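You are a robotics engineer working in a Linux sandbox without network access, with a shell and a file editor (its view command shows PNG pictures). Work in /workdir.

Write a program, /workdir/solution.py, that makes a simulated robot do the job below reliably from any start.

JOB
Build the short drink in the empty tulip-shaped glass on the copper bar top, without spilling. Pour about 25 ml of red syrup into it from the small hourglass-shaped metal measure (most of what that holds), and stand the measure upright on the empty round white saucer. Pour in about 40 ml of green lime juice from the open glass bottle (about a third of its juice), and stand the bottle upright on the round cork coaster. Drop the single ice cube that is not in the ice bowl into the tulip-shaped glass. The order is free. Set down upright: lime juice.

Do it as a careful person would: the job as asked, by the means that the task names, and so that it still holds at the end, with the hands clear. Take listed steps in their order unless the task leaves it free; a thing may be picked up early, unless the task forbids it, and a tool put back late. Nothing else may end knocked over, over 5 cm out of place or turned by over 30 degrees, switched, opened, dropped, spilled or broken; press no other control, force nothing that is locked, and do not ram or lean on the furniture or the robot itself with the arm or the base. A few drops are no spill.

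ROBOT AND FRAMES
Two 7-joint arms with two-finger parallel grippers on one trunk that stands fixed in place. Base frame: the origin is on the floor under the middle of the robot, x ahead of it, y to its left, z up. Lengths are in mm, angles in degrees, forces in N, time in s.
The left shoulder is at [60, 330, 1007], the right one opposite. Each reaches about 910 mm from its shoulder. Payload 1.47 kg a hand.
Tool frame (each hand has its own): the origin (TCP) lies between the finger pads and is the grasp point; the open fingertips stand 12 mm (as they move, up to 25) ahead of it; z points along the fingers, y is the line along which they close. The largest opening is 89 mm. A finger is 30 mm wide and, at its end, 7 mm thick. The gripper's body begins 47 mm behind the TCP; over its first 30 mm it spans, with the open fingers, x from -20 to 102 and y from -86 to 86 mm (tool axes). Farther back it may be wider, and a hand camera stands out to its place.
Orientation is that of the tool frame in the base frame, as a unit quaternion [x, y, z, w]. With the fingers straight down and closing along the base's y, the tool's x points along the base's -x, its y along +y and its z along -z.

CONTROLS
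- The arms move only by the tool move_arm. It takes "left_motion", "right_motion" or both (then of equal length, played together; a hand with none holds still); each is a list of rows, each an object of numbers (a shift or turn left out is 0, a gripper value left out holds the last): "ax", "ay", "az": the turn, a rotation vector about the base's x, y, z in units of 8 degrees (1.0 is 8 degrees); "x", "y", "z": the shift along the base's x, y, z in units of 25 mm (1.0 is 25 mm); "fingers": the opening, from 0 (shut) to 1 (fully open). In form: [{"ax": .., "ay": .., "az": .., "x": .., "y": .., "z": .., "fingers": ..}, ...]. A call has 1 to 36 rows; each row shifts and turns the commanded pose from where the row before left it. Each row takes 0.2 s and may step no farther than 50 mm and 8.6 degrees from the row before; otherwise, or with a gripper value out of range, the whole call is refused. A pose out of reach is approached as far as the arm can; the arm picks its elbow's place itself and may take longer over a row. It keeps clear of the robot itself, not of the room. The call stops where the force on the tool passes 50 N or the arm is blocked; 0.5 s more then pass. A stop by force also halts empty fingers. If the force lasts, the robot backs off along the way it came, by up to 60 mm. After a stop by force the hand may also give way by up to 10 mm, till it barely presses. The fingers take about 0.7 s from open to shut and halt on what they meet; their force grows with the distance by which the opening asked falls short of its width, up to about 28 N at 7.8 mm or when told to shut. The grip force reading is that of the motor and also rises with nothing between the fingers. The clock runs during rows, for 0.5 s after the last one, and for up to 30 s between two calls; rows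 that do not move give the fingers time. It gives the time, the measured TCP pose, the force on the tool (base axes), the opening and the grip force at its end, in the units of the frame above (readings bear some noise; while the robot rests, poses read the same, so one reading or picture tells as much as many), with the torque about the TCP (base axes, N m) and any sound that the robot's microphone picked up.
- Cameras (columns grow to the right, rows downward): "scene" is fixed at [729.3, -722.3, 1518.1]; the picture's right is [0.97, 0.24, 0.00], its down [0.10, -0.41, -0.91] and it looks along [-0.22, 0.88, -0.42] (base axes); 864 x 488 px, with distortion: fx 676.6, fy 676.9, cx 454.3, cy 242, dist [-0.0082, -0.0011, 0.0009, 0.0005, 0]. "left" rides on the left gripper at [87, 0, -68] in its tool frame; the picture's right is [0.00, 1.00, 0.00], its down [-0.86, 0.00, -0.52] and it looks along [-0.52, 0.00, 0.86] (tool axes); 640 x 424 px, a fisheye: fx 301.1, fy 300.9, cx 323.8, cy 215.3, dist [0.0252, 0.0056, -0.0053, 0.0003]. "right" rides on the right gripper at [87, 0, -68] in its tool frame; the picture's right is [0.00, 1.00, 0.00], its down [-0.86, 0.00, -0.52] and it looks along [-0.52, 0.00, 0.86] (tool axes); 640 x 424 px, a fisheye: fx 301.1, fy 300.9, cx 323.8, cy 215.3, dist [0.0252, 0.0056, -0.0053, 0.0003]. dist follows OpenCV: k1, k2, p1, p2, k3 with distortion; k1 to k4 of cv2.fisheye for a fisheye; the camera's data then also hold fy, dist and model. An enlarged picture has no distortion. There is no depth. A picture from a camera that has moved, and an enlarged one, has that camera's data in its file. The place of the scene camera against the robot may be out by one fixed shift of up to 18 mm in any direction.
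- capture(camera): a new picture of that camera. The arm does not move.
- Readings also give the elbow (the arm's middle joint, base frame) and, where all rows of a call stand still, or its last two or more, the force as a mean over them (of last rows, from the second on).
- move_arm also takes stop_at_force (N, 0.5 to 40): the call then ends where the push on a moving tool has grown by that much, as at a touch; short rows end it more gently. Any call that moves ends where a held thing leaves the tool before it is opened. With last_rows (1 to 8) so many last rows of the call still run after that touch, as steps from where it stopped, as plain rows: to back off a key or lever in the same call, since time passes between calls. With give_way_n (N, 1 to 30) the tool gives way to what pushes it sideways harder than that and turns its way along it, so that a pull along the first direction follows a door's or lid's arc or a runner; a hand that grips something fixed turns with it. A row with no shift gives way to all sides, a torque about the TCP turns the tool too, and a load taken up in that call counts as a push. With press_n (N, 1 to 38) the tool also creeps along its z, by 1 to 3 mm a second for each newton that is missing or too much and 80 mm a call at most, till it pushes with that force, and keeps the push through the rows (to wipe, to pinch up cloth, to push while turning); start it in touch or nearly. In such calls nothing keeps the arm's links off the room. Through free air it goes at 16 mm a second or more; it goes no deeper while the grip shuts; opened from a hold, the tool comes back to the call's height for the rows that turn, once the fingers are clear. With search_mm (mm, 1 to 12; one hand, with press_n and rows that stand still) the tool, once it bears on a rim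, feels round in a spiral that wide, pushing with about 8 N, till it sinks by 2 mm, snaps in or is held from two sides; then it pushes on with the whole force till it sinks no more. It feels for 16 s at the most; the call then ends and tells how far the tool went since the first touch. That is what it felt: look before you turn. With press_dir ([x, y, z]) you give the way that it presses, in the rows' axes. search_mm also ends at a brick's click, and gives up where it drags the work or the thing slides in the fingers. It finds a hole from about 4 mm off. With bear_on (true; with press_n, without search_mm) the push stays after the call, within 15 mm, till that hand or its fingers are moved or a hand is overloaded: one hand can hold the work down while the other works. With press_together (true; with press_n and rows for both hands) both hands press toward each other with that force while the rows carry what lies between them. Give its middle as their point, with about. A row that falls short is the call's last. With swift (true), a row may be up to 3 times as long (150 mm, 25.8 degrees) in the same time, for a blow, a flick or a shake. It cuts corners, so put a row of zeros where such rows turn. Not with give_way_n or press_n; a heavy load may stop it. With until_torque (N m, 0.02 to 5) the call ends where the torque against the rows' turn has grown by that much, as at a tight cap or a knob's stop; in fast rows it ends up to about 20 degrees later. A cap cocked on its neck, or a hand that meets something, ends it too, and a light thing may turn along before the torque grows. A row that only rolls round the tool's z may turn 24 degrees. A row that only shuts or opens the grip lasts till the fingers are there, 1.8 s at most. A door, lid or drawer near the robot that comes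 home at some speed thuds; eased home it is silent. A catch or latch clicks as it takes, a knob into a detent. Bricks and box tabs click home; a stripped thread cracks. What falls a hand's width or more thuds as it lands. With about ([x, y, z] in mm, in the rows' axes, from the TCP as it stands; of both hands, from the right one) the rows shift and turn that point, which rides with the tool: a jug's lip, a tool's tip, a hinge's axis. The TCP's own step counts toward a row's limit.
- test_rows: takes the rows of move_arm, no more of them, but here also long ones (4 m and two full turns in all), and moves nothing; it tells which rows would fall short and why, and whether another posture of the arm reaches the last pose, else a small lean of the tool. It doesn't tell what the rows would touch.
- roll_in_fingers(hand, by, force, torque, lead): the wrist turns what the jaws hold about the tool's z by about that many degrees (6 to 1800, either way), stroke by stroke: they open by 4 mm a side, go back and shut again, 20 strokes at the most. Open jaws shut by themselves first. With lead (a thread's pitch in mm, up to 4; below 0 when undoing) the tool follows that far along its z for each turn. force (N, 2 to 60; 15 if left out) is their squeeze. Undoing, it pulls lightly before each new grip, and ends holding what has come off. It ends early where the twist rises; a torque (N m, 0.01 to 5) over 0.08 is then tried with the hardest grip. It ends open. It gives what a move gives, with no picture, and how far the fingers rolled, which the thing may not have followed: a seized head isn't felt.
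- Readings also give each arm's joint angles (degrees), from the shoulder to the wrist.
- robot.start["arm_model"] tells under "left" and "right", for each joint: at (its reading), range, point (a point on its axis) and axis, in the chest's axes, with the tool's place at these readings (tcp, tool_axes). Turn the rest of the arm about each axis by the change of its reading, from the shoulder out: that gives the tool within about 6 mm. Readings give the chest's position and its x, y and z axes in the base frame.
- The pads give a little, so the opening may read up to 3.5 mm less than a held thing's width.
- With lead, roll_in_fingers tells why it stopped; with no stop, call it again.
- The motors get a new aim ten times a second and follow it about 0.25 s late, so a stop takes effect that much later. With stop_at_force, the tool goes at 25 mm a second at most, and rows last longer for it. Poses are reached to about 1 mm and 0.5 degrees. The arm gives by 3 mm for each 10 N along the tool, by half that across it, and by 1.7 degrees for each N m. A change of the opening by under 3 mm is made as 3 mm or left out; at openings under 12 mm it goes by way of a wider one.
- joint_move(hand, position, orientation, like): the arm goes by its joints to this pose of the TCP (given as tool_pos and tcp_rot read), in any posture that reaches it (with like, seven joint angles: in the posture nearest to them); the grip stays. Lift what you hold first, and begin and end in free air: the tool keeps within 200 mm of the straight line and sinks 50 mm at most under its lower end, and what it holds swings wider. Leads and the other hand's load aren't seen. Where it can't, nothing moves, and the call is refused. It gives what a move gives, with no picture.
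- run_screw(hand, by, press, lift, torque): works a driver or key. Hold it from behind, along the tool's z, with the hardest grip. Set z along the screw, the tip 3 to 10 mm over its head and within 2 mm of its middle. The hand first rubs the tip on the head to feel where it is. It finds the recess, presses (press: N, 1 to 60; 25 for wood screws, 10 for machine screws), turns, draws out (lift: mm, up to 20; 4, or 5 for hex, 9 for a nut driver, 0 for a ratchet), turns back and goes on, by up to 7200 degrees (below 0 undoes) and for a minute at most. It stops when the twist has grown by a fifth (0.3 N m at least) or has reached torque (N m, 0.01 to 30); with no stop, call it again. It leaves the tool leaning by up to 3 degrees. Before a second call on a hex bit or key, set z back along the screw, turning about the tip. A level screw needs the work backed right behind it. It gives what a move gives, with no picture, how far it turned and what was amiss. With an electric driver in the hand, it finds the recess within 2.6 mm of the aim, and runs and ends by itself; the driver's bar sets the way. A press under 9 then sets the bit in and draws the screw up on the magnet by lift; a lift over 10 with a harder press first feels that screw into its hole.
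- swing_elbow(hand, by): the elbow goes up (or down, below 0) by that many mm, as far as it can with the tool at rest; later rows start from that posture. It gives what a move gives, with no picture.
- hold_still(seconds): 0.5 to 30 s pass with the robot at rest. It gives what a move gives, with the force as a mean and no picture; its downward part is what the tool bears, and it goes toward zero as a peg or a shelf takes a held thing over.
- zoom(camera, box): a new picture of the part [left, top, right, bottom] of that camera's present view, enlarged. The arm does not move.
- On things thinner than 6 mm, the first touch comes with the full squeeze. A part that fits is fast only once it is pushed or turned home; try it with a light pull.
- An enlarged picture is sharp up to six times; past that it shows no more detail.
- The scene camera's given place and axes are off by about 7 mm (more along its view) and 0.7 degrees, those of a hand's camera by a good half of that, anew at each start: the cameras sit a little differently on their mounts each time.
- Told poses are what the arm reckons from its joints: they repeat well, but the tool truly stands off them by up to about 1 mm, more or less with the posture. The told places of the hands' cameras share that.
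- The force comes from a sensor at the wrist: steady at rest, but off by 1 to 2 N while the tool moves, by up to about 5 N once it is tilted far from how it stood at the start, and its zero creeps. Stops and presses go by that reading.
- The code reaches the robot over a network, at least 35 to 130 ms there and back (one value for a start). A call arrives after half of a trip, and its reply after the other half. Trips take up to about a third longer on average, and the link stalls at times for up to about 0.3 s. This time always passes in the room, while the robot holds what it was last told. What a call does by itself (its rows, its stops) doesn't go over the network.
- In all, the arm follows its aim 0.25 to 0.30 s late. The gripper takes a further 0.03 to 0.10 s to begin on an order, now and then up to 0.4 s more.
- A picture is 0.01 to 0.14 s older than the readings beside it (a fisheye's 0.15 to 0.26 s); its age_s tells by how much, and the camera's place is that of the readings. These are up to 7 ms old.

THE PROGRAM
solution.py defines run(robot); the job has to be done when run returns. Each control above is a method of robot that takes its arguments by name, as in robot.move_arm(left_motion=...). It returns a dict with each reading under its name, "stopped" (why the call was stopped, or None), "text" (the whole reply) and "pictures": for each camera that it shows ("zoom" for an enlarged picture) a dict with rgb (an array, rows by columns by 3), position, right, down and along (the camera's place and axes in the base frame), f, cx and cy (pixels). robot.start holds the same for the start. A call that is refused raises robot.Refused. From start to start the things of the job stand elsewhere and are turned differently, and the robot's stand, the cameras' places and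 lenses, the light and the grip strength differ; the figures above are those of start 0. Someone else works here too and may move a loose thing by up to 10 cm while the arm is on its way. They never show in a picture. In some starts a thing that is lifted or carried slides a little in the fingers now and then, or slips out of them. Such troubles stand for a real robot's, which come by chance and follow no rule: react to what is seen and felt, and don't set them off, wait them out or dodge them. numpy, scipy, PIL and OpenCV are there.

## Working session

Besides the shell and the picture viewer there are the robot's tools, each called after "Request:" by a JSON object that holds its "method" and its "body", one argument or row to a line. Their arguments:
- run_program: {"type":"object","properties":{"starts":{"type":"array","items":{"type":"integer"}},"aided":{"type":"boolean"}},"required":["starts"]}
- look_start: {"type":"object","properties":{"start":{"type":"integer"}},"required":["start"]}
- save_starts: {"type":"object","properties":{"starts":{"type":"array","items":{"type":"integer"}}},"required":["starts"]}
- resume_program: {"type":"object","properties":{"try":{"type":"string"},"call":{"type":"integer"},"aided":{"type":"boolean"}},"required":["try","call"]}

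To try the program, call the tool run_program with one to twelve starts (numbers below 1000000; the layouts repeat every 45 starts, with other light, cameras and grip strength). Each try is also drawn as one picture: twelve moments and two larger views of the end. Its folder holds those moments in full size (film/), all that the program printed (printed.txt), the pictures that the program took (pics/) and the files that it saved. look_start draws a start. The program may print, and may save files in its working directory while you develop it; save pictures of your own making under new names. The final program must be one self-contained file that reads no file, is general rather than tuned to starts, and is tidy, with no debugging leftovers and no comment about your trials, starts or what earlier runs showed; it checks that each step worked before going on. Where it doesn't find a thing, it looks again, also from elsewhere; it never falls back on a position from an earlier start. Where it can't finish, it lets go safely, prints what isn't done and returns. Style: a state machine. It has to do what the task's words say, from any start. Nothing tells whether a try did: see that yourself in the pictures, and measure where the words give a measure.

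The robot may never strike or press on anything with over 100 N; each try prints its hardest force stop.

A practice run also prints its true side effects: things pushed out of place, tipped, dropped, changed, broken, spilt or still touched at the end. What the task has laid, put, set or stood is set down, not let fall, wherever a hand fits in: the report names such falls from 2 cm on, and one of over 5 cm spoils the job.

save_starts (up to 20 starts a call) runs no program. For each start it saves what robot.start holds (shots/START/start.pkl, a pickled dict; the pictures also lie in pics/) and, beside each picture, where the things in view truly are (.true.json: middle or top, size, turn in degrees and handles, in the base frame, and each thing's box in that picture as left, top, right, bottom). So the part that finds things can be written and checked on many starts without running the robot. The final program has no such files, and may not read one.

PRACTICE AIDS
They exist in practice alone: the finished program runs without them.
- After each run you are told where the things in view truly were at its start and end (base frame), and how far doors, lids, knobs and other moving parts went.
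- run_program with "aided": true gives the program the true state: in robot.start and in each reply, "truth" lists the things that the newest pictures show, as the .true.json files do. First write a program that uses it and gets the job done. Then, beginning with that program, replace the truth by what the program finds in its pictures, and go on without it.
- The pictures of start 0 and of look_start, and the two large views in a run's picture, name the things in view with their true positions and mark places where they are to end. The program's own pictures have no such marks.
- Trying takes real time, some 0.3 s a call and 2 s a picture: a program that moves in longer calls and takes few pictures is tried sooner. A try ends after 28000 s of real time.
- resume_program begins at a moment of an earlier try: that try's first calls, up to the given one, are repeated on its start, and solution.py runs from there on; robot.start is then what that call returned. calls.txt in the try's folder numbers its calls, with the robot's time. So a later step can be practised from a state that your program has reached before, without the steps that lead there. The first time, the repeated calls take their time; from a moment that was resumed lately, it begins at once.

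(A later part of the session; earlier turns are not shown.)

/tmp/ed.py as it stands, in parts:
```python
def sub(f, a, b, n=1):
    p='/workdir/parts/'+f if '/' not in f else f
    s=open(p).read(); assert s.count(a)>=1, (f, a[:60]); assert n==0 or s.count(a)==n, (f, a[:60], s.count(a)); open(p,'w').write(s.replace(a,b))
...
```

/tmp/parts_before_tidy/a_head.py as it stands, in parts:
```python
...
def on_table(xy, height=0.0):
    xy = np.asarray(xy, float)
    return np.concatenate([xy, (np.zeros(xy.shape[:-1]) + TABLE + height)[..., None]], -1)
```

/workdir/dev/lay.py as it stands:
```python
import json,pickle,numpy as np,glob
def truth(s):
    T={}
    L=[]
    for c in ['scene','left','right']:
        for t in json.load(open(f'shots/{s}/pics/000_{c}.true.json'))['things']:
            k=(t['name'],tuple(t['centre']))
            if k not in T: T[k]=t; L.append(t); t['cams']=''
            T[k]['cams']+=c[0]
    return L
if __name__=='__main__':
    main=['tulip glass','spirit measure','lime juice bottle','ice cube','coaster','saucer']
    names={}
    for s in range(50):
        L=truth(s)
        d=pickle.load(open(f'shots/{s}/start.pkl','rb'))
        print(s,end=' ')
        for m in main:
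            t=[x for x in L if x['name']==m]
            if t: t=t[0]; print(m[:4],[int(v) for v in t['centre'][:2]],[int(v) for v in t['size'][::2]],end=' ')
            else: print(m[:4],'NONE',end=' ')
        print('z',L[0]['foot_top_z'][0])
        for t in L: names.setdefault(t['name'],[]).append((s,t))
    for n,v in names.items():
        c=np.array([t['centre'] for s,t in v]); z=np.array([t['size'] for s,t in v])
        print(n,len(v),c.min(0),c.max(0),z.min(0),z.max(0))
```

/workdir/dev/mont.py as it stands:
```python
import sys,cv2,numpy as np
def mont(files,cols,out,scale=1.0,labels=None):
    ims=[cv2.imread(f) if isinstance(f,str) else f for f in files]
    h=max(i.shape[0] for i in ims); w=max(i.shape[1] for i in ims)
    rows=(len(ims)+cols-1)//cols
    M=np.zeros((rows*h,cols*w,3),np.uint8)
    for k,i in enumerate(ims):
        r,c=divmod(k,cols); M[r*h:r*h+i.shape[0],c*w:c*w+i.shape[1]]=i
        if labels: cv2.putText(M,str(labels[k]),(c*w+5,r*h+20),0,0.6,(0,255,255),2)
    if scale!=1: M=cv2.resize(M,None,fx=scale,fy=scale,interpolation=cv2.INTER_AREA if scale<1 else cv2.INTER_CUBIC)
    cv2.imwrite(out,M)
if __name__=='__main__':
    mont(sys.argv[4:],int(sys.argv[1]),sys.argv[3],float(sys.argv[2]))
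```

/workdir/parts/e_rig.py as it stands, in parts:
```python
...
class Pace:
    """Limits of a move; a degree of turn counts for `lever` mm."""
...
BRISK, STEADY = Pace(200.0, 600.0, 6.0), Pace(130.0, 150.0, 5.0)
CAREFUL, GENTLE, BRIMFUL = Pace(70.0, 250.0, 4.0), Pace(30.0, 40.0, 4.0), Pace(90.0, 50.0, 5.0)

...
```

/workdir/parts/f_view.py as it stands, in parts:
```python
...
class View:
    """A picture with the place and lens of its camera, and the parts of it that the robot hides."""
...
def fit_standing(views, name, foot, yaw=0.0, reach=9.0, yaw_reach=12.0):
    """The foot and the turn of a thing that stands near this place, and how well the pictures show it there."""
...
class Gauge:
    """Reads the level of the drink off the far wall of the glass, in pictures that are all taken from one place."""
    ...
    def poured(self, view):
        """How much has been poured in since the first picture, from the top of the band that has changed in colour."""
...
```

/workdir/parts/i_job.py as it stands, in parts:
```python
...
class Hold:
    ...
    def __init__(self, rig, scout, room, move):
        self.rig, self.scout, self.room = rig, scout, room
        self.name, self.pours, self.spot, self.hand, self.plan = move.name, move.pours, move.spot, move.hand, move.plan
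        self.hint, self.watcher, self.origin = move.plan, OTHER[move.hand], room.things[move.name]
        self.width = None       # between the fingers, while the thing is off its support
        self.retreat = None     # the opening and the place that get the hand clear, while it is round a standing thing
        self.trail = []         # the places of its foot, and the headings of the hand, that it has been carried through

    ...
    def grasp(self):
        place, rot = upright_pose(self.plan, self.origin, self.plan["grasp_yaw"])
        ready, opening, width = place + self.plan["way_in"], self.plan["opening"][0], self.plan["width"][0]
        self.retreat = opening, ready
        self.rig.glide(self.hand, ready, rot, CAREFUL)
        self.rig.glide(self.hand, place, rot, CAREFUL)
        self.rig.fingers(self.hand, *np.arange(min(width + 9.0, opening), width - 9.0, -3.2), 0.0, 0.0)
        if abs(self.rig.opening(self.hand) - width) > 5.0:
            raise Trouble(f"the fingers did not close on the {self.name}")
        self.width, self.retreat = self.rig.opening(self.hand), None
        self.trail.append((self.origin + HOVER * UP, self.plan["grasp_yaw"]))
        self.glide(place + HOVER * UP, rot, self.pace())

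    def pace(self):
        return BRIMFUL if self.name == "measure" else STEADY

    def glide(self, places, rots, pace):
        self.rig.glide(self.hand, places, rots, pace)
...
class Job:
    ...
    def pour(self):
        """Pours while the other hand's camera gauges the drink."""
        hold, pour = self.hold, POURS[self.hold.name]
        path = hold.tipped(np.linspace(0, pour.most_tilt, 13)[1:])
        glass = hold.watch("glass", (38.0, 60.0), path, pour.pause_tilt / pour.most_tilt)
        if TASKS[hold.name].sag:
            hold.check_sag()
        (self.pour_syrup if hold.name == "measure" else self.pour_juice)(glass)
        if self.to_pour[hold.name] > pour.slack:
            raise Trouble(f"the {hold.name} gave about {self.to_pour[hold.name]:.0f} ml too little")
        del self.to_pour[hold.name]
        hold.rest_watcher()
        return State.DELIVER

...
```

```bash
cd /workdir; export OMP_NUM_THREADS=1 OPENBLAS_NUM_THREADS=1; cat > /tmp/e1.py <<'EOF'
exec(open('/tmp/ed.py').read())
sub('e_rig.py','Pace(90.0, 50.0, 5.0)','Pace(30.0, 12.0, 5.0)')
sub('i_job.py','''    def pace(self):
        return BRIMFUL if self.name == "measure" else STEADY

''','')
sub('i_job.py','self.pace()','self.pace',0)
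sub('i_job.py','''        self.width = None       # between''','''        self.pace = BRIMFUL if move.name == "measure" else STEADY
        self.width = None       # between''')
sub('i_job.py','''        del self.to_pour[hold.name]
''','''        del self.to_pour[hold.name]
        hold.pace = STEADY
''')
EOF
python3 /tmp/e1.py; grep -n "pace" parts/i_job.py; grep -n "pace" dev/x_job.py dev/x_from.py; python3 dev/build.py; python3 -c "import ast;ast.parse(open('solution.py').read())"; wc -l solution.py; awk 'length>120' parts/*.py; python3 /tmp/unused.py; tail -5 solution.py
```

```text
10:        self.pace = BRIMFUL if move.name == "measure" else STEADY
58:        self.glide(place + HOVER * UP, rot, self.pace)
60:    def glide(self, places, rots, pace):
61:        self.rig.glide(self.hand, places, rots, pace)
69:            self.glide(places[leg], rots[leg], self.pace)
111:    def tip(self, start, end, pace):
112:        self.glide(*self.tipped(np.linspace(start, end, 13)[1:]), pace)
139:        self.rig.shift(self.hand, sunk * UP, self.pace)
142:            self.glide(*upright_pose(self.plan, foot + sunk * UP, yaw), self.pace)
258:        path = hold.tipped(np.linspace(0, pour.most_tilt, 13)[1:])
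266:        hold.pace = STEADY
1952 lines
1951 solution.py
never loaded: ['_', '__init__', '__len__', 'bring', 'deliver', 'drop', 'give_up', 'plane']
clutter {'plane'}
undefined: set()
        return State.DONE


def run(robot):
    Job(robot).run()
```

Request:
{"method": "run_program", "body": {
  "starts": [110,111,112,113,114,115,116,117,118,153]
}}

```text
start 110: the program ran to its end; ended at 490 s after 262 calls; force stops 0; side effects: none; picture: runs/065_start110/film.png
truly, at the start (base frame, mm): spirit measure middle [726.0, 145.0, 984.0], turned -126.0 degrees; tulip glass middle [409.0, -10.0, 995.0], turned 42.0 degrees; saucer middle [898.0, 310.0, 950.0], turned -152.0 degrees; lime juice bottle middle [635.0, 145.0, 1025.0], turned 5.0 degrees; coaster middle [796.0, 44.0, 943.0], turned 78.0 degrees; ice cube middle [397.0, -116.0, 952.0], turned 101.0 degrees; mint sprig middle [438.0, 390.0, 1106.0], turned 64.0 degrees; nozzle cap middle [525.0, -288.0, 1113.0], turned 90.0 degrees; juice cup middle [472.0, -182.0, 975.0], turned 90.0 degrees; long mocktail middle [438.0, 390.0, 1018.0], turned 90.0 degrees; bottle cap middle [406.0, 516.0, 1106.0], turned 100.0 degrees; nozzle cap middle [489.0, 486.0, 1113.0], turned 90.0 degrees; hibiscus syrup bottle middle [525.0, -288.0, 1021.0], turned 90.0 degrees; cocktail strainer middle [418.0, -271.0, 947.0], turned 90.0 degrees; tin lid middle [666.0, -156.0, 1085.0], turned 118.0 degrees; tea syrup bottle middle [489.0, 486.0, 1021.0], turned 90.0 degrees
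truly, at the end (base frame, mm): tulip glass middle [409.0, -10.0, 995.0], turned 42.0 degrees; saucer middle [898.0, 310.0, 950.0], turned -152.0 degrees; lime juice bottle middle [795.0, 42.0, 1030.0], turned 42.0 degrees; coaster middle [796.0, 44.0, 943.0], turned 78.0 degrees; bottle cap middle [406.0, 516.0, 1106.0], turned 100.0 degrees; nozzle cap middle [489.0, 486.0, 1113.0], turned 90.0 degrees; tea carafe middle [460.0, -660.0, 1065.0], turned 90.0 degrees; tin lid middle [627.0, 485.0, 1085.0], turned 59.0 degrees; steel straw middle [435.0, -780.0, 1043.0], turned 108.0 degrees; steel straw middle [440.0, -788.0, 1043.0], turned -38.0 degrees; steel straw middle [415.0, -810.0, 1044.0], turned -144.0 degrees; mint sprig middle [438.0, 390.0, 1106.0], turned 64.0 degrees; shaker top middle [450.0, -535.0, 1004.0], turned 90.0 degrees; highball glass middle [630.0, -635.0, 1018.0], turned 90.0 degrees; tea syrup bottle middle [489.0, 486.0, 1021.0], turned 90.0 degrees; lime middle [495.0, 641.0, 968.0], turned 93.0 degrees

start 111: the program ran to its end; ended at 465 s after 257 calls; force stops 0; side effects: none; picture: runs/065_start111/film.png
truly, at the start (base frame, mm): spirit measure middle [781.0, 357.0, 984.0], turned 59.0 degrees; tulip glass middle [556.0, 251.0, 995.0], turned 58.0 degrees; saucer middle [767.0, 502.0, 950.0], turned -167.0 degrees; lime juice bottle middle [567.0, 509.0, 1025.0], turned 55.0 degrees; coaster middle [889.0, 218.0, 943.0], turned -42.0 degrees; ice cube middle [436.0, 126.0, 952.0], turned -128.0 degrees; nozzle cap middle [525.0, -88.0, 1113.0], turned 90.0 degrees; juice cup middle [472.0, 18.0, 975.0], turned 90.0 degrees; hibiscus syrup bottle middle [525.0, -88.0, 1021.0], turned 90.0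 degrees; cocktail strainer middle [418.0, -71.0, 947.0], turned 90.0 degrees; tin lid middle [666.0, 44.0, 1085.0], turned 118.0 degrees; shaker tin middle [515.0, -220.0, 1027.0], turned 90.0 degrees; tea tin middle [666.0, 44.0, 1015.0], turned 118.0 degrees; shaker top middle [450.0, -335.0, 1004.0], turned 90.0 degrees
truly, at the end (base frame, mm): spirit measure middle [767.0, 503.0, 990.0], turned 60.0 degrees; tulip glass middle [556.0, 251.0, 995.0], turned 58.0 degrees; saucer middle [767.0, 502.0, 950.0], turned -167.0 degrees; lime juice bottle middle [891.0, 219.0, 1030.0], turned 6.0 degrees; coaster middle [889.0, 218.0, 943.0], turned -42.0 degrees; ice cube middle [561.0, 253.0, 972.0], turned -112.0 degrees; nozzle cap middle [489.0, 686.0, 1113.0], turned 90.0 degrees; mint sprig middle [438.0, 590.0, 1106.0], turned 64.0 degrees; bottle cap middle [406.0, 716.0, 1106.0], turned 100.0 degrees; tin lid middle [627.0, 685.0, 1085.0], turned 59.0 degrees; steel straw middle [440.0, -588.0, 1043.0], turned -38.0 degrees; steel straw middle [414.0, -610.0, 1044.0], turned -144.0 degrees; steel straw middle [435.0, -580.0, 1043.0], turned 108.0 degrees; tea syrup bottle middle [489.0, 686.0, 1021.0], turned 90.0 degrees; ice cube middle [450.0, -746.0, 1007.0], turned 144.0 degrees; glass bottle middle [406.0, 716.0, 1025.0], turned 100.0 degrees

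start 112: the program ran to its end; ended at 668 s after 390 calls; force stops 0; side effects: none; picture: runs/065_start112/film.png
truly, at the start (base frame, mm): spirit measure middle [690.0, 424.0, 984.0], turned -123.0 degrees; tulip glass middle [578.0, 117.0, 995.0], turned -152.0 degrees; saucer middle [867.0, 416.0, 950.0], turned -115.0 degrees; lime juice bottle middle [440.0, 348.0, 1025.0], turned 57.0 degrees; coaster middle [803.0, 86.0, 943.0], turned 170.0 degrees; ice cube middle [395.0, 155.0, 952.0], turned -118.0 degrees; bottle cap middle [406.0, 616.0, 1106.0], turned 100.0 degrees; nozzle cap middle [525.0, -188.0, 1113.0], turned 90.0 degrees; mint sprig middle [438.0, 490.0, 1106.0], turned 64.0 degrees; juice cup middle [472.0, -82.0, 975.0], turned 90.0 degrees; nozzle cap middle [489.0, 586.0, 1113.0], turned 90.0 degrees; hibiscus syrup bottle middle [525.0, -188.0, 1021.0], turned 90.0 degrees; glass bottle middle [406.0, 616.0, 1025.0], turned 100.0 degrees; cocktail strainer middle [418.0, -171.0, 947.0], turned 90.0 degrees; tin lid middle [666.0, -56.0, 1085.0], turned 118.0 degrees; long mocktail middle [438.0, 490.0, 1018.0], turned 90.0 degrees
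truly, at the end (base frame, mm): spirit measure middle [862.0, 413.0, 990.0], turned -139.0 degrees; tulip glass middle [578.0, 117.0, 995.0], turned -152.0 degrees; saucer middle [867.0, 416.0, 950.0], turned -115.0 degrees; lime juice bottle middle [804.0, 86.0, 1030.0], turned -102.0 degrees; coaster middle [803.0, 86.0, 943.0], turned 170.0 degrees; nozzle cap middle [489.0, 586.0, 1113.0], turned 90.0 degrees; bottle cap middle [406.0, 616.0, 1106.0], turned 100.0 degrees; mint sprig middle [438.0, 490.0, 1106.0], turned 64.0 degrees; tin lid middle [627.0, 585.0, 1085.0], turned 59.0 degrees; steel straw middle [440.0, -688.0, 1043.0], turned -38.0 degrees; steel straw middle [435.0, -680.0, 1043.0], turned 108.0 degrees; tea carafe middle [460.0, -560.0, 1065.0], turned 90.0 degrees; tea syrup bottle middle [489.0, 586.0, 1021.0], turned 90.0 degrees; glass bottle middle [406.0, 616.0, 1025.0], turned 100.0 degrees; straw pot middle [425.0, -695.0, 1002.0], turned 90.0 degrees; tea tin middle [627.0, 585.0, 1015.0], turned 59.0 degrees
truly, parts that move: tea cupboard drawer slides from 0 (shut) to 475 (open) mm: 0 at the start, 0 to 0 on the way, 0 at the end
Setback in state POUR: the bottle has sunk in the fingers.

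start 113: the program ran to its end; ended at 625 s after 359 calls; force stops 0; side effects: none; picture: runs/065_start113/film.png
truly, at the start (base frame, mm): spirit measure middle [558.0, -188.0, 984.0], turned 163.0 degrees; tulip glass middle [426.0, -358.0, 995.0], turned 20.0 degrees; saucer middle [842.0, -203.0, 950.0], turned -62.0 degrees; lime juice bottle middle [404.0, -187.0, 1025.0], turned -84.0 degrees; coaster middle [667.0, -405.0, 943.0], turned -75.0 degrees; ice cube middle [465.0, -270.0, 952.0], turned -46.0 degrees; mint sprig middle [438.0, -10.0, 1106.0], turned 64.0 degrees; bottle cap middle [406.0, 116.0, 1106.0], turned 100.0 degrees; nozzle cap middle [489.0, 86.0, 1113.0], turned 90.0 degrees; long mocktail middle [438.0, -10.0, 1018.0], turned 90.0 degrees; glass bottle middle [406.0, 116.0, 1025.0], turned 100.0 degrees; tea syrup bottle middle [489.0, 86.0, 1021.0], turned 90.0 degrees; tin lid middle [627.0, 85.0, 1085.0], turned 59.0 degrees; tea tin middle [627.0, 85.0, 1015.0], turned 59.0 degrees; lime middle [495.0, 241.0, 968.0], turned 93.0 degrees
truly, at the end (base frame, mm): spirit measure middle [839.0, -206.0, 990.0], turned 101.0 degrees; tulip glass middle [426.0, -358.0, 995.0], turned 20.0 degrees; saucer middle [842.0, -203.0, 950.0], turned -62.0 degrees; lime juice bottle middle [667.0, -404.0, 1030.0], turned -95.0 degrees; coaster middle [667.0, -405.0, 943.0], turned -75.0 degrees; nozzle cap middle [525.0, -688.0, 1113.0], turned 90.0 degrees; tin lid middle [666.0, -556.0, 1085.0], turned 118.0 degrees; hibiscus syrup bottle middle [525.0, -688.0, 1021.0], turned 90.0 degrees; shaker tin middle [515.0, -820.0, 1027.0], turned 90.0 degrees; juice cup middle [472.0, -582.0, 975.0], turned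 90.0 degrees; tea tin middle [666.0, -556.0, 1015.0], turned 118.0 degrees; cardamom jar middle [665.0, -775.0, 1000.0], turned 90.0 degrees; cocktail strainer middle [418.0, -671.0, 947.0], turned 90.0 degrees
Setback in state STAND: the coaster is not seen where it was.

start 114: the program ran to its end; ended at 442 s after 248 calls; force stops 0; side effects: none; picture: runs/065_start114/film.png
truly, at the start (base frame, mm): spirit measure middle [502.0, 153.0, 984.0], turned 79.0 degrees; tulip glass middle [543.0, 43.0, 995.0], turned -10.0 degrees; saucer middle [879.0, 215.0, 950.0], turned 80.0 degrees; lime juice bottle middle [409.0, 181.0, 1025.0], turned -65.0 degrees; coaster middle [687.0, 148.0, 943.0], turned -137.0 degrees; ice cube middle [455.0, -73.0, 952.0], turned -112.0 degrees; nozzle cap middle [525.0, -288.0, 1113.0], turned 90.0 degrees; juice cup middle [472.0, -182.0, 975.0], turned 90.0 degrees; mint sprig middle [438.0, 390.0, 1106.0], turned 64.0 degrees; hibiscus syrup bottle middle [525.0, -288.0, 1021.0], turned 90.0 degrees; cocktail strainer middle [418.0, -271.0, 947.0], turned 90.0 degrees; tin lid middle [666.0, -156.0, 1085.0], turned 118.0 degrees; bottle cap middle [406.0, 516.0, 1106.0], turned 100.0 degrees; long mocktail middle [438.0, 390.0, 1018.0], turned 90.0 degrees; nozzle cap middle [489.0, 486.0, 1113.0], turned 90.0 degrees; tea tin middle [666.0, -156.0, 1015.0], turned 118.0 degrees
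truly, at the end (base frame, mm): spirit measure middle [874.0, 218.0, 990.0], turned 180.0 degrees; tulip glass middle [543.0, 43.0, 995.0], turned -10.0 degrees; saucer middle [879.0, 215.0, 950.0], turned 80.0 degrees; lime juice bottle middle [688.0, 148.0, 1030.0], turned -148.0 degrees; coaster middle [687.0, 148.0, 943.0], turned -137.0 degrees; ice cube middle [549.0, 39.0, 973.0], turned -82.0 degrees; bottle cap middle [406.0, 516.0, 1106.0], turned 100.0 degrees; nozzle cap middle [489.0, 486.0, 1113.0], turned 90.0 degrees; tea carafe middle [460.0, -660.0, 1065.0], turned 90.0 degrees; steel straw middle [435.0, -780.0, 1043.0], turned 108.0 degrees; tin lid middle [627.0, 485.0, 1085.0], turned 59.0 degrees; steel straw middle [440.0, -788.0, 1043.0], turned -38.0 degrees; mint sprig middle [438.0, 390.0, 1106.0], turned 64.0 degrees; shaker top middle [450.0, -535.0, 1004.0], turned 90.0 degrees; highball glass middle [630.0, -635.0, 1018.0], turned 90.0 degrees; tea syrup bottle middle [489.0, 486.0, 1021.0], turned 90.0 degrees

start 115: the program ran to its end; ended at 403 s after 227 calls; force stops 0; side effects: none; picture: runs/065_start115/film.png
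truly, at the start (base frame, mm): spirit measure middle [504.0, 185.0, 984.0], turned -99.0 degrees; tulip glass middle [386.0, 108.0, 995.0], turned -75.0 degrees; saucer middle [810.0, 344.0, 950.0], turned 13.0 degrees; lime juice bottle middle [592.0, 348.0, 1025.0], turned -41.0 degrees; coaster middle [798.0, 102.0, 943.0], turned -123.0 degrees; ice cube middle [491.0, 83.0, 952.0], turned -21.0 degrees; mint sprig middle [438.0, 390.0, 1106.0], turned 64.0 degrees; juice cup middle [472.0, -182.0, 975.0], turned 90.0 degrees; nozzle cap middle [525.0, -288.0, 1113.0], turned 90.0 degrees; bottle cap middle [406.0, 516.0, 1106.0], turned 100.0 degrees; tin lid middle [666.0, -156.0, 1085.0], turned 118.0 degrees; long mocktail middle [438.0, 390.0, 1018.0], turned 90.0 degrees; hibiscus syrup bottle middle [525.0, -288.0, 1021.0], turned 90.0 degrees; cocktail strainer middle [418.0, -271.0, 947.0], turned 90.0 degrees; nozzle cap middle [489.0, 486.0, 1113.0], turned 90.0 degrees
truly, at the end (base frame, mm): spirit measure middle [811.0, 345.0, 990.0], turned -143.0 degrees; tulip glass middle [386.0, 108.0, 995.0], turned -75.0 degrees; saucer middle [810.0, 344.0, 950.0], turned 13.0 degrees; lime juice bottle middle [798.0, 101.0, 1030.0], turned -104.0 degrees; coaster middle [798.0, 102.0, 943.0], turned -123.0 degrees; bottle cap middle [406.0, 516.0, 1106.0], turned 100.0 degrees; nozzle cap middle [489.0, 486.0, 1113.0], turned 90.0 degrees; tea carafe middle [460.0, -660.0, 1065.0], turned 90.0 degrees; tin lid middle [627.0, 485.0, 1085.0], turned 59.0 degrees; steel straw middle [435.0, -780.0, 1043.0], turned 108.0 degrees; steel straw middle [440.0, -788.0, 1043.0], turned -38.0 degrees; steel straw middle [415.0, -810.0, 1044.0], turned -144.0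 degrees; mint sprig middle [438.0, 390.0, 1106.0], turned 64.0 degrees; shaker top middle [450.0, -535.0, 1004.0], turned 90.0 degrees; highball glass middle [630.0, -635.0, 1018.0], turned 90.0 degrees; tea syrup bottle middle [489.0, 486.0, 1021.0], turned 90.0 degrees

start 116: the program ran to its end; ended at 415 s after 234 calls; force stops 0; side effects: none; picture: runs/065_start116/film.png
truly, at the start (base frame, mm): spirit measure middle [542.0, 168.0, 984.0], turned 25.0 degrees; tulip glass middle [628.0, -2.0, 995.0], turned -116.0 degrees; saucer middle [822.0, 166.0, 950.0], turned 158.0 degrees; lime juice bottle middle [412.0, -22.0, 1025.0], turned -45.0 degrees; coaster middle [801.0, -41.0, 943.0], turned -118.0 degrees; ice cube middle [474.0, 88.0, 952.0], turned -69.0 degrees; mint sprig middle [438.0, 340.0, 1106.0], turned 64.0 degrees; juice cup middle [472.0, -232.0, 975.0], turned 90.0 degrees; nozzle cap middle [525.0, -338.0, 1113.0], turned 90.0 degrees; long mocktail middle [438.0, 340.0, 1018.0], turned 90.0 degrees; bottle cap middle [406.0, 466.0, 1106.0], turned 100.0 degrees; nozzle cap middle [489.0, 436.0, 1113.0], turned 90.0 degrees; tin lid middle [666.0, -206.0, 1085.0], turned 118.0 degrees; hibiscus syrup bottle middle [525.0, -338.0, 1021.0], turned 90.0 degrees; cocktail strainer middle [418.0, -321.0, 947.0], turned 90.0 degrees
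truly, at the end (base frame, mm): spirit measure middle [823.0, 166.0, 990.0], turned 40.0 degrees; tulip glass middle [628.0, -2.0, 995.0], turned -116.0 degrees; saucer middle [822.0, 166.0, 950.0], turned 158.0 degrees; lime juice bottle middle [803.0, -40.0, 1030.0], turned -19.0 degrees; coaster middle [801.0, -41.0, 943.0], turned -118.0 degrees; ice cube middle [630.0, -3.0, 972.0], turned 75.0 degrees; bottle cap middle [406.0, 466.0, 1106.0], turned 100.0 degrees; tea carafe middle [460.0, -710.0, 1065.0], turned 90.0 degrees; nozzle cap middle [489.0, 436.0, 1113.0], turned 90.0 degrees; shaker top middle [450.0, -585.0, 1004.0], turned 90.0 degrees; tin lid middle [627.0, 435.0, 1085.0], turned 59.0 degrees; steel straw middle [415.0, -860.0, 1044.0], turned -144.0 degrees; highball glass middle [630.0, -685.0, 1018.0], turned 90.0 degrees; shaker tin middle [515.0, -470.0, 1027.0], turned 90.0 degrees; lime middle [495.0, 591.0, 968.0], turned 93.0 degrees; mint sprig middle [438.0, 340.0, 1106.0], turned 64.0 degrees

start 117: the program ran to its end; ended at 419 s after 241 calls; force stops 0; side effects: none; picture: runs/065_start117/film.png
truly, at the start (base frame, mm): spirit measure middle [726.0, 275.0, 984.0], turned 0.0 degrees; tulip glass middle [544.0, 136.0, 995.0], turned 141.0 degrees; saucer middle [860.0, 83.0, 950.0], turned 111.0 degrees; lime juice bottle middle [433.0, -20.0, 1025.0], turned 100.0 degrees; coaster middle [641.0, 4.0, 943.0], turned 137.0 degrees; ice cube middle [452.0, 108.0, 952.0], turned -105.0 degrees; mint sprig middle [438.0, 390.0, 1106.0], turned 64.0 degrees; nozzle cap middle [525.0, -288.0, 1113.0], turned 90.0 degrees; juice cup middle [472.0, -182.0, 975.0], turned 90.0 degrees; long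 mocktail middle [438.0, 390.0, 1018.0], turned 90.0 degrees; bottle cap middle [406.0, 516.0, 1106.0], turned 100.0 degrees; nozzle cap middle [489.0, 486.0, 1113.0], turned 90.0 degrees; hibiscus syrup bottle middle [525.0, -288.0, 1021.0], turned 90.0 degrees; cocktail strainer middle [418.0, -271.0, 947.0], turned 90.0 degrees; tin lid middle [666.0, -156.0, 1085.0], turned 118.0 degrees; tea syrup bottle middle [489.0, 486.0, 1021.0], turned 90.0 degrees
truly, at the end (base frame, mm): spirit measure middle [854.0, 80.0, 990.0], turned -46.0 degrees; tulip glass middle [544.0, 136.0, 995.0], turned 141.0 degrees; saucer middle [860.0, 83.0, 950.0], turned 111.0 degrees; lime juice bottle middle [640.0, 4.0, 1030.0], turned 124.0 degrees; coaster middle [641.0, 4.0, 943.0], turned 137.0 degrees; bottle cap middle [406.0, 516.0, 1106.0], turned 100.0 degrees; nozzle cap middle [489.0, 486.0, 1113.0], turned 90.0 degrees; tea carafe middle [460.0, -660.0, 1065.0], turned 90.0 degrees; steel straw middle [435.0, -780.0, 1043.0], turned 108.0 degrees; tin lid middle [627.0, 485.0, 1085.0], turned 59.0 degrees; steel straw middle [440.0, -788.0, 1043.0], turned -38.0 degrees; steel straw middle [415.0, -810.0, 1044.0], turned -144.0 degrees; shaker top middle [450.0, -535.0, 1004.0], turned 90.0 degrees; mint sprig middle [438.0, 390.0, 1106.0], turned 64.0 degrees; highball glass middle [630.0, -635.0, 1018.0], turned 90.0 degrees; tea syrup bottle middle [489.0, 486.0, 1021.0], turned 90.0 degrees

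start 118: the program ran to its end; ended at 575 s after 336 calls; force stops 0; side effects: none; picture: runs/065_start118/film.png
truly, at the start (base frame, mm): spirit measure middle [703.0, 310.0, 984.0], turned -152.0 degrees; tulip glass middle [431.0, -18.0, 995.0], turned 27.0 degrees; saucer middle [875.0, 149.0, 950.0], turned -180.0 degrees; lime juice bottle middle [566.0, 317.0, 1025.0], turned 74.0 degrees; coaster middle [583.0, 45.0, 943.0], turned 177.0 degrees; ice cube middle [501.0, -108.0, 952.0], turned -147.0 degrees; bottle cap middle [406.0, 516.0, 1106.0], turned 100.0 degrees; nozzle cap middle [489.0, 486.0, 1113.0], turned 90.0 degrees; mint sprig middle [438.0, 390.0, 1106.0], turned 64.0 degrees; glass bottle middle [406.0, 516.0, 1025.0], turned 100.0 degrees; nozzle cap middle [525.0, -288.0, 1113.0], turned 90.0 degrees; juice cup middle [472.0, -182.0, 975.0], turned 90.0 degrees; tea syrup bottle middle [489.0, 486.0, 1021.0], turned 90.0 degrees; long mocktail middle [438.0, 390.0, 1018.0], turned 90.0 degrees; hibiscus syrup bottle middle [525.0, -288.0, 1021.0], turned 90.0 degrees; tin lid middle [666.0, -156.0, 1085.0], turned 118.0 degrees
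truly, at the end (base frame, mm): spirit measure middle [867.0, 148.0, 990.0], turned 155.0 degrees; tulip glass middle [431.0, -18.0, 995.0], turned 27.0 degrees; saucer middle [875.0, 149.0, 950.0], turned -180.0 degrees; lime juice bottle middle [584.0, 44.0, 1030.0], turned 0.0 degrees; coaster middle [583.0, 45.0, 943.0], turned 177.0 degrees; bottle cap middle [406.0, 516.0, 1106.0], turned 100.0 degrees; nozzle cap middle [489.0, 486.0, 1113.0], turned 90.0 degrees; tea carafe middle [460.0, -660.0, 1065.0], turned 90.0 degrees; tin lid middle [627.0, 485.0, 1085.0], turned 59.0 degrees; steel straw middle [435.0, -780.0, 1043.0], turned 108.0 degrees; steel straw middle [440.0, -788.0, 1043.0], turned -38.0 degrees; steel straw middle [415.0, -810.0, 1044.0], turned -144.0 degrees; mint sprig middle [438.0, 390.0, 1106.0], turned 64.0 degrees; shaker top middle [450.0, -535.0, 1004.0], turned 90.0 degrees; highball glass middle [630.0, -635.0, 1018.0], turned 90.0 degrees; tea syrup bottle middle [489.0, 486.0, 1021.0], turned 90.0 degrees
Setback in state TAKE: no free way in to the cube.

start 153: the program ran to its end; ended at 519 s after 272 calls; force stops 0; side effects: none; picture: runs/065_start153/film.png
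truly, at the start (base frame, mm): spirit measure middle [691.0, 17.0, 984.0], turned -40.0 degrees; tulip glass middle [455.0, 48.0, 995.0], turned -134.0 degrees; saucer middle [886.0, 225.0, 950.0], turned 49.0 degrees; lime juice bottle middle [462.0, 170.0, 1025.0], turned -50.0 degrees; coaster middle [840.0, -3.0, 943.0], turned -178.0 degrees; ice cube middle [401.0, -138.0, 952.0], turned -30.0 degrees; mint sprig middle [438.0, 340.0, 1106.0], turned 64.0 degrees; nozzle cap middle [525.0, -338.0, 1113.0], turned 90.0 degrees; long mocktail middle [438.0, 340.0, 1018.0], turned 90.0 degrees; bottle cap middle [406.0, 466.0, 1106.0], turned 100.0 degrees; juice cup middle [472.0, -232.0, 975.0], turned 90.0 degrees; nozzle cap middle [489.0, 436.0, 1113.0], turned 90.0 degrees; hibiscus syrup bottle middle [525.0, -338.0, 1021.0], turned 90.0 degrees; tin lid middle [666.0, -206.0, 1085.0], turned 118.0 degrees; cocktail strainer middle [418.0, -321.0, 947.0], turned 90.0 degrees; tea syrup bottle middle [489.0, 436.0, 1021.0], turned 90.0 degrees
truly, at the end (base frame, mm): spirit measure middle [882.0, 224.0, 990.0], turned 40.0 degrees; tulip glass middle [455.0, 48.0, 995.0], turned -134.0 degrees; saucer middle [886.0, 225.0, 950.0], turned 49.0 degrees; lime juice bottle middle [840.0, -4.0, 1030.0], turned -71.0 degrees; coaster middle [839.0, -3.0, 943.0], turned -178.0 degrees; bottle cap middle [406.0, 466.0, 1106.0], turned 100.0 degrees; tea carafe middle [460.0, -710.0, 1065.0], turned 90.0 degrees; nozzle cap middle [489.0, 436.0, 1113.0], turned 90.0 degrees; shaker top middle [450.0, -585.0, 1004.0], turned 90.0 degrees; tin lid middle [627.0, 435.0, 1085.0], turned 59.0 degrees; steel straw middle [414.0, -860.0, 1044.0], turned -144.0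 degrees; highball glass middle [630.0, -685.0, 1018.0], turned 90.0 degrees; shaker tin middle [515.0, -470.0, 1027.0], turned 90.0 degrees; lime middle [495.0, 591.0, 968.0], turned 93.0 degrees; nozzle cap middle [525.0, -338.0, 1113.0], turned 90.0 degrees; mint sprig middle [438.0, 340.0, 1106.0], turned 64.0 degrees
```

```bash
cd /workdir; export OMP_NUM_THREADS=1 OPENBLAS_NUM_THREADS=1; cp solution.py dev/solution_clean_v2.py; python3 dev/verify.py 065; for d in runs/065_*; do echo $d; cat $d/printed.txt; done
```

```text
110 syrup 0.0->20.7 mm: 27 | juice 20.1->34.2 mm: 0 7 25 34 43 | total 68
111 syrup 0.0->19.9 mm: 24 | juice 19.9->33.1 mm: 0 8 24 35 41 | total 65
112 syrup 0.0->20.6 mm: 26 | juice 20.2->33.2 mm: 0 5 20 40 | total 65
113 syrup 0.0->20.7 mm: 27 | juice 20.6->34.0 mm: 0 7 18 35 41 | total 67
114 juice 0.0->34.3 mm: 0 0 47 58 68 | total 68
115 syrup 0.0->20.9 mm: 27 | juice 20.1->34.2 mm: 0 6 25 32 43 | total 68
116 syrup 0.0->20.1 mm: 25 | juice 20.2->34.7 mm: 0 0 15 30 44 | total 70
117 syrup 0.0->20.0 mm: 25 | juice 19.7->33.6 mm: 0 7 25 43 | total 66
118 syrup 0.0->22.1 mm: 31 | juice 21.7->35.3 mm: 0 11 20 35 41 | total 71
153 syrup 0.0->20.0 mm: 25 | juice 19.5->32.5 mm: 0 10 24 38 40 | total 63
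runs/065_start110
runs/065_start111
runs/065_start112
Setback in state POUR: the bottle has sunk in the fingers.
runs/065_start113
Setback in state STAND: the coaster is not seen where it was.
runs/065_start114
runs/065_start115
runs/065_start116
runs/065_start117
runs/065_start118
Setback in state TAKE: no free way in to the cube.
runs/065_start153
```

View /workdir/view/a.png

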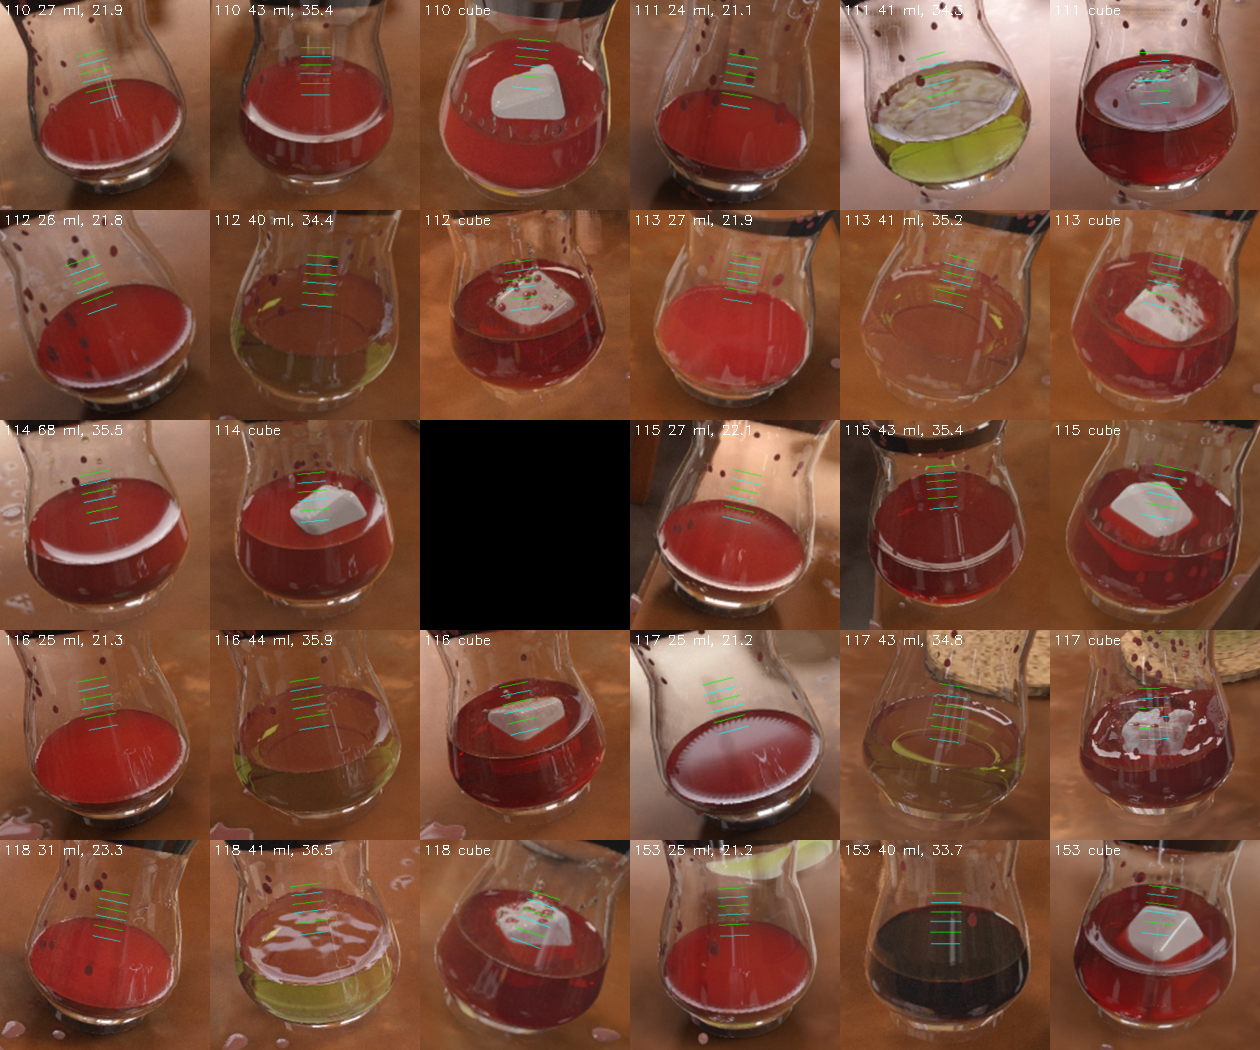

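```bash
cd /workdir; export OMP_NUM_THREADS=1 OPENBLAS_NUM_THREADS=1; cat /tmp/sp.py; for s in 114 118 113; do echo == $s; ls runs/065_start$s/pics | grep zoom.png | tr '\n' ' '; echo; done; grep -n "zoom\|swift" runs/065_start118/calls.txt | cut -c1-160; cat dev/env.py
```

```text
import sys,glob,json,cv2,numpy as np
sys.path.insert(0,'/workdir/dev'); from mont import mont
ims=[];lab=[]
for s in sys.argv[2:]:
    fs=sorted(glob.glob(f'/workdir/runs/{sys.argv[1]}_start{s}/pics/*zoom.png'))
    k=2 if s=="103" else 1
    im=cv2.imread(fs[k]); ims.append(cv2.resize(im,(400,400),interpolation=cv2.INTER_AREA)); lab.append(s)
mont(ims,3,'/workdir/view/a.png',1.0,lab)
== 114
146_zoom.png 147_zoom.png 153_zoom.png 163_zoom.png 198_zoom.png 199_zoom.png 201_zoom.png 206_zoom.png 210_zoom.png 215_zoom.png 219_zoom.png 223_zoom.png 235_zoom.png 269_zoom.png 270_zoom.png 276_zoom.png 
== 118
138_zoom.png 139_zoom.png 144_zoom.png 158_zoom.png 191_zoom.png 192_zoom.png 194_zoom.png 199_zoom.png 203_zoom.png 208_zoom.png 212_zoom.png 217_zoom.png 230_zoom.png 365_zoom.png 366_zoom.png 371_zoom.png 
== 113
133_zoom.png 134_zoom.png 140_zoom.png 153_zoom.png 189_zoom.png 190_zoom.png 192_zoom.png 197_zoom.png 201_zoom.png 206_zoom.png 210_zoom.png 214_zoom.png 227_zoom.png 359_zoom.png 391_zoom.png 392_zoom.png 397_zoom.png 
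114:114 203.6 s zoom
115:115 203.8 s zoom
120:120 212.1 s zoom
132:132 237.1 s zoom
161:161 292.3 s zoom
162:162 292.5 s zoom
164:164 298.3 s zoom
168:168 305.4 s zoom
172:172 313.3 s zoom
176:176 321.2 s zoom
180:180 328.9 s zoom
184:184 337.1 s zoom
196:196 362.0 s zoom
324:324 558.3 s zoom
325:325 558.5 s zoom
330:330 565.0 s zoom
import pickle,sys,time,glob; sys.path.insert(0,'/workdir/dev')
for f in sorted(glob.glob('/workdir/parts/*.py')): exec(compile(open(f).read(),f,'exec'))
from mont import mont
np.set_printoptions(precision=1,suppress=True,linewidth=180)
NAMES={'glass':'tulip glass','measure':'spirit measure','bottle':'lime juice bottle','cube':'ice cube','coaster':'coaster','saucer':'saucer'}
def shots(run): return pickle.load(open(f'/workdir/runs/{run}/shots.pkl','rb'))
def surveyed(run): return pickle.load(open(f'/workdir/runs/{run}/survey.pkl','rb'))
def true_heights(T,m=3):
    H=np.zeros((len(Room.GRID[0]),len(Room.GRID[1])))
    for k,t in T.items():
        if isinstance(k,tuple) and t.get('foot_top_z',[0,0])[1]>TABLE:
            c=t['centre']; r=max(t['size'][:2])/2
            H=np.maximum(H,(t['foot_top_z'][1]-TABLE)*(np.hypot(Room.GRID[0][:,None]-c[0],Room.GRID[1]-c[1])<r+m))
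    return H
def true_things(T): return {k:np.r_[T[v]['centre'][:2],T[v]['foot_top_z'][0]] for k,v in NAMES.items()}
_ARMS={}
def arms_of(st):
    if not _ARMS: _ARMS.update({h:Arm(st['arm_model'][h],np.array(st['chest position']),np.random.default_rng(0)) for h in HANDS})
    return _ARMS
def to_view(s,arms):
    balls=[]
    for h in HANDS:
        c,r,_,_=arms[h].body(s['joints'][h],s.get('openings',{}).get(h,89.))
        if h==s['hand']:
            p,R=s['pose']; hb,hr=hand_balls(s.get('openings',{}).get(h,89.)); c[len(Arm.LINKS):]=p+hb@R.T
            keep=np.ones(len(r),bool); keep[len(Arm.LINKS):len(Arm.LINKS)+2]=False; c,r=c[keep],r[keep]
        balls.append(np.c_[c,r+2])
    return View(s,s['hand'],np.concatenate(balls))
def load_views(run):
    views,T,st=surveyed(run); arms=arms_of(st)
    return [to_view(s,arms) for s in views],T,st
import os
def calibrated(run):
    V,T,st=load_views(run); f=f'/workdir/runs/{run}/mount.pkl'
    if not os.path.exists(f): pickle.dump(mount_errors(V),open(f,'wb'))
    E=pickle.load(open(f,'rb'))
    return [v.mount(E[v.camera]) for v in V],T,st,E
def job_shots(run):
    S,E,T,ST=pickle.load(open(f'/workdir/runs/{run}/shots.pkl','rb')); return S,E,T,ST
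def job_view(s,E): return View(s,s['hand'],s['balls']).mount(E[s['hand']])
def true_foot(s,n): t=s['truth'][n]; return np.r_[t['centre'][:2],t['foot_top_z'][0]]
def scatter(x,y,c,lx='',ly='',size=560):
    im=np.full((size,size,3),255,np.uint8); x0,x1,y0,y1=x.min(),x.max(),y.min(),y.max()
    cols=cv2.applyColorMap(np.clip(c*255,0,255).astype(np.uint8)[:,None],cv2.COLORMAP_TURBO)[:,0]
    for i in np.argsort(c): cv2.circle(im,(int(20+(x[i]-x0)/(x1-x0)*(size-40)),int(size-20-(y[i]-y0)/(y1-y0)*(size-50))),3,cols[i].tolist(),-1)
    cv2.putText(im,f'{lx} {x0:.0f}..{x1:.0f}  {ly} {y0:.0f}..{y1:.0f}',(5,16),0,0.55,(0,0,0),1); cv2.rectangle(im,(0,0),(size-1,size-1),(0,0,0)); return im
```

View /workdir/runs/065_start110/film.png

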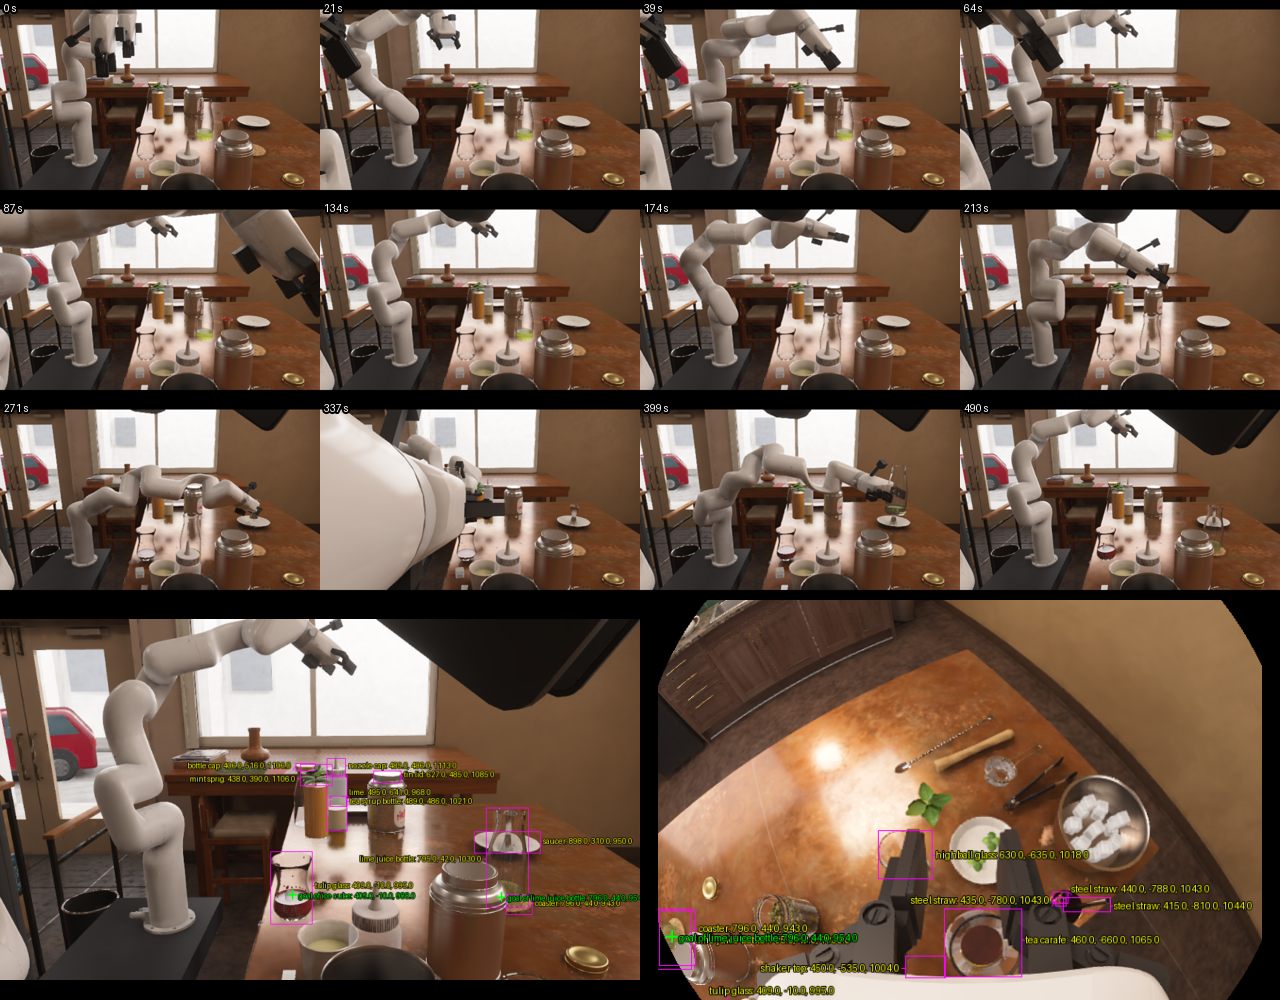

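```bash
cd /workdir; export OMP_NUM_THREADS=1 OPENBLAS_NUM_THREADS=1; cat > /tmp/m1.py <<'EOF'
exec(open('/workdir/dev/env.py').read())
import json
def load(f):
    p=json.load(open(f)); p['rgb']=cv2.imread(f[:-4]+'png')[...,::-1].copy(); return View(p,'zoom',np.array([[0,0,-5000.,1]]))
ims=[];lab=[]
for s,ks,g in ((114,(146,147,153,163),(543,43)),(118,(138,139,144,158),(431,-18)),(113,(140,153,227,359),(426,-358))):
    V=[load(f'runs/065_start{s}/pics/{k}_zoom.json') for k in ks]
    for k,v in zip(ks,V): ims.append(cv2.resize(v.rgb[...,::-1],(320,320),interpolation=cv2.INTER_AREA)); lab.append(f'{s} {k}')
    if s!=113:
        foot,_,m=fit_standing([V[0]],'glass',on_table(g),reach=18.); print(s,foot,m)
        G=Gauge(V[1],foot,0.); 
        try: print(G.poured(V[2]),G.level)
        except Trouble as e: print(e)
    else:
        print(fit_standing([V[2]],'coaster',on_table((667,-405)),reach=18.), V[2].position)
mont(ims,4,'/workdir/view/a.png',1.0,lab)
EOF
python3 /tmp/m1.py
```

```text
114 [549.3  53.3 940. ] 0.28148555298655653
28.64392649526963 21.29999999999995
118 [425.6 -15.5 940. ] 0.24748989260845272
31.192869886699352 22.099999999999948
(array([ 685., -423.,  940.]), np.float64(0.0), 0.041267312591742) [ 512.9  193.1 1382.6]
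```

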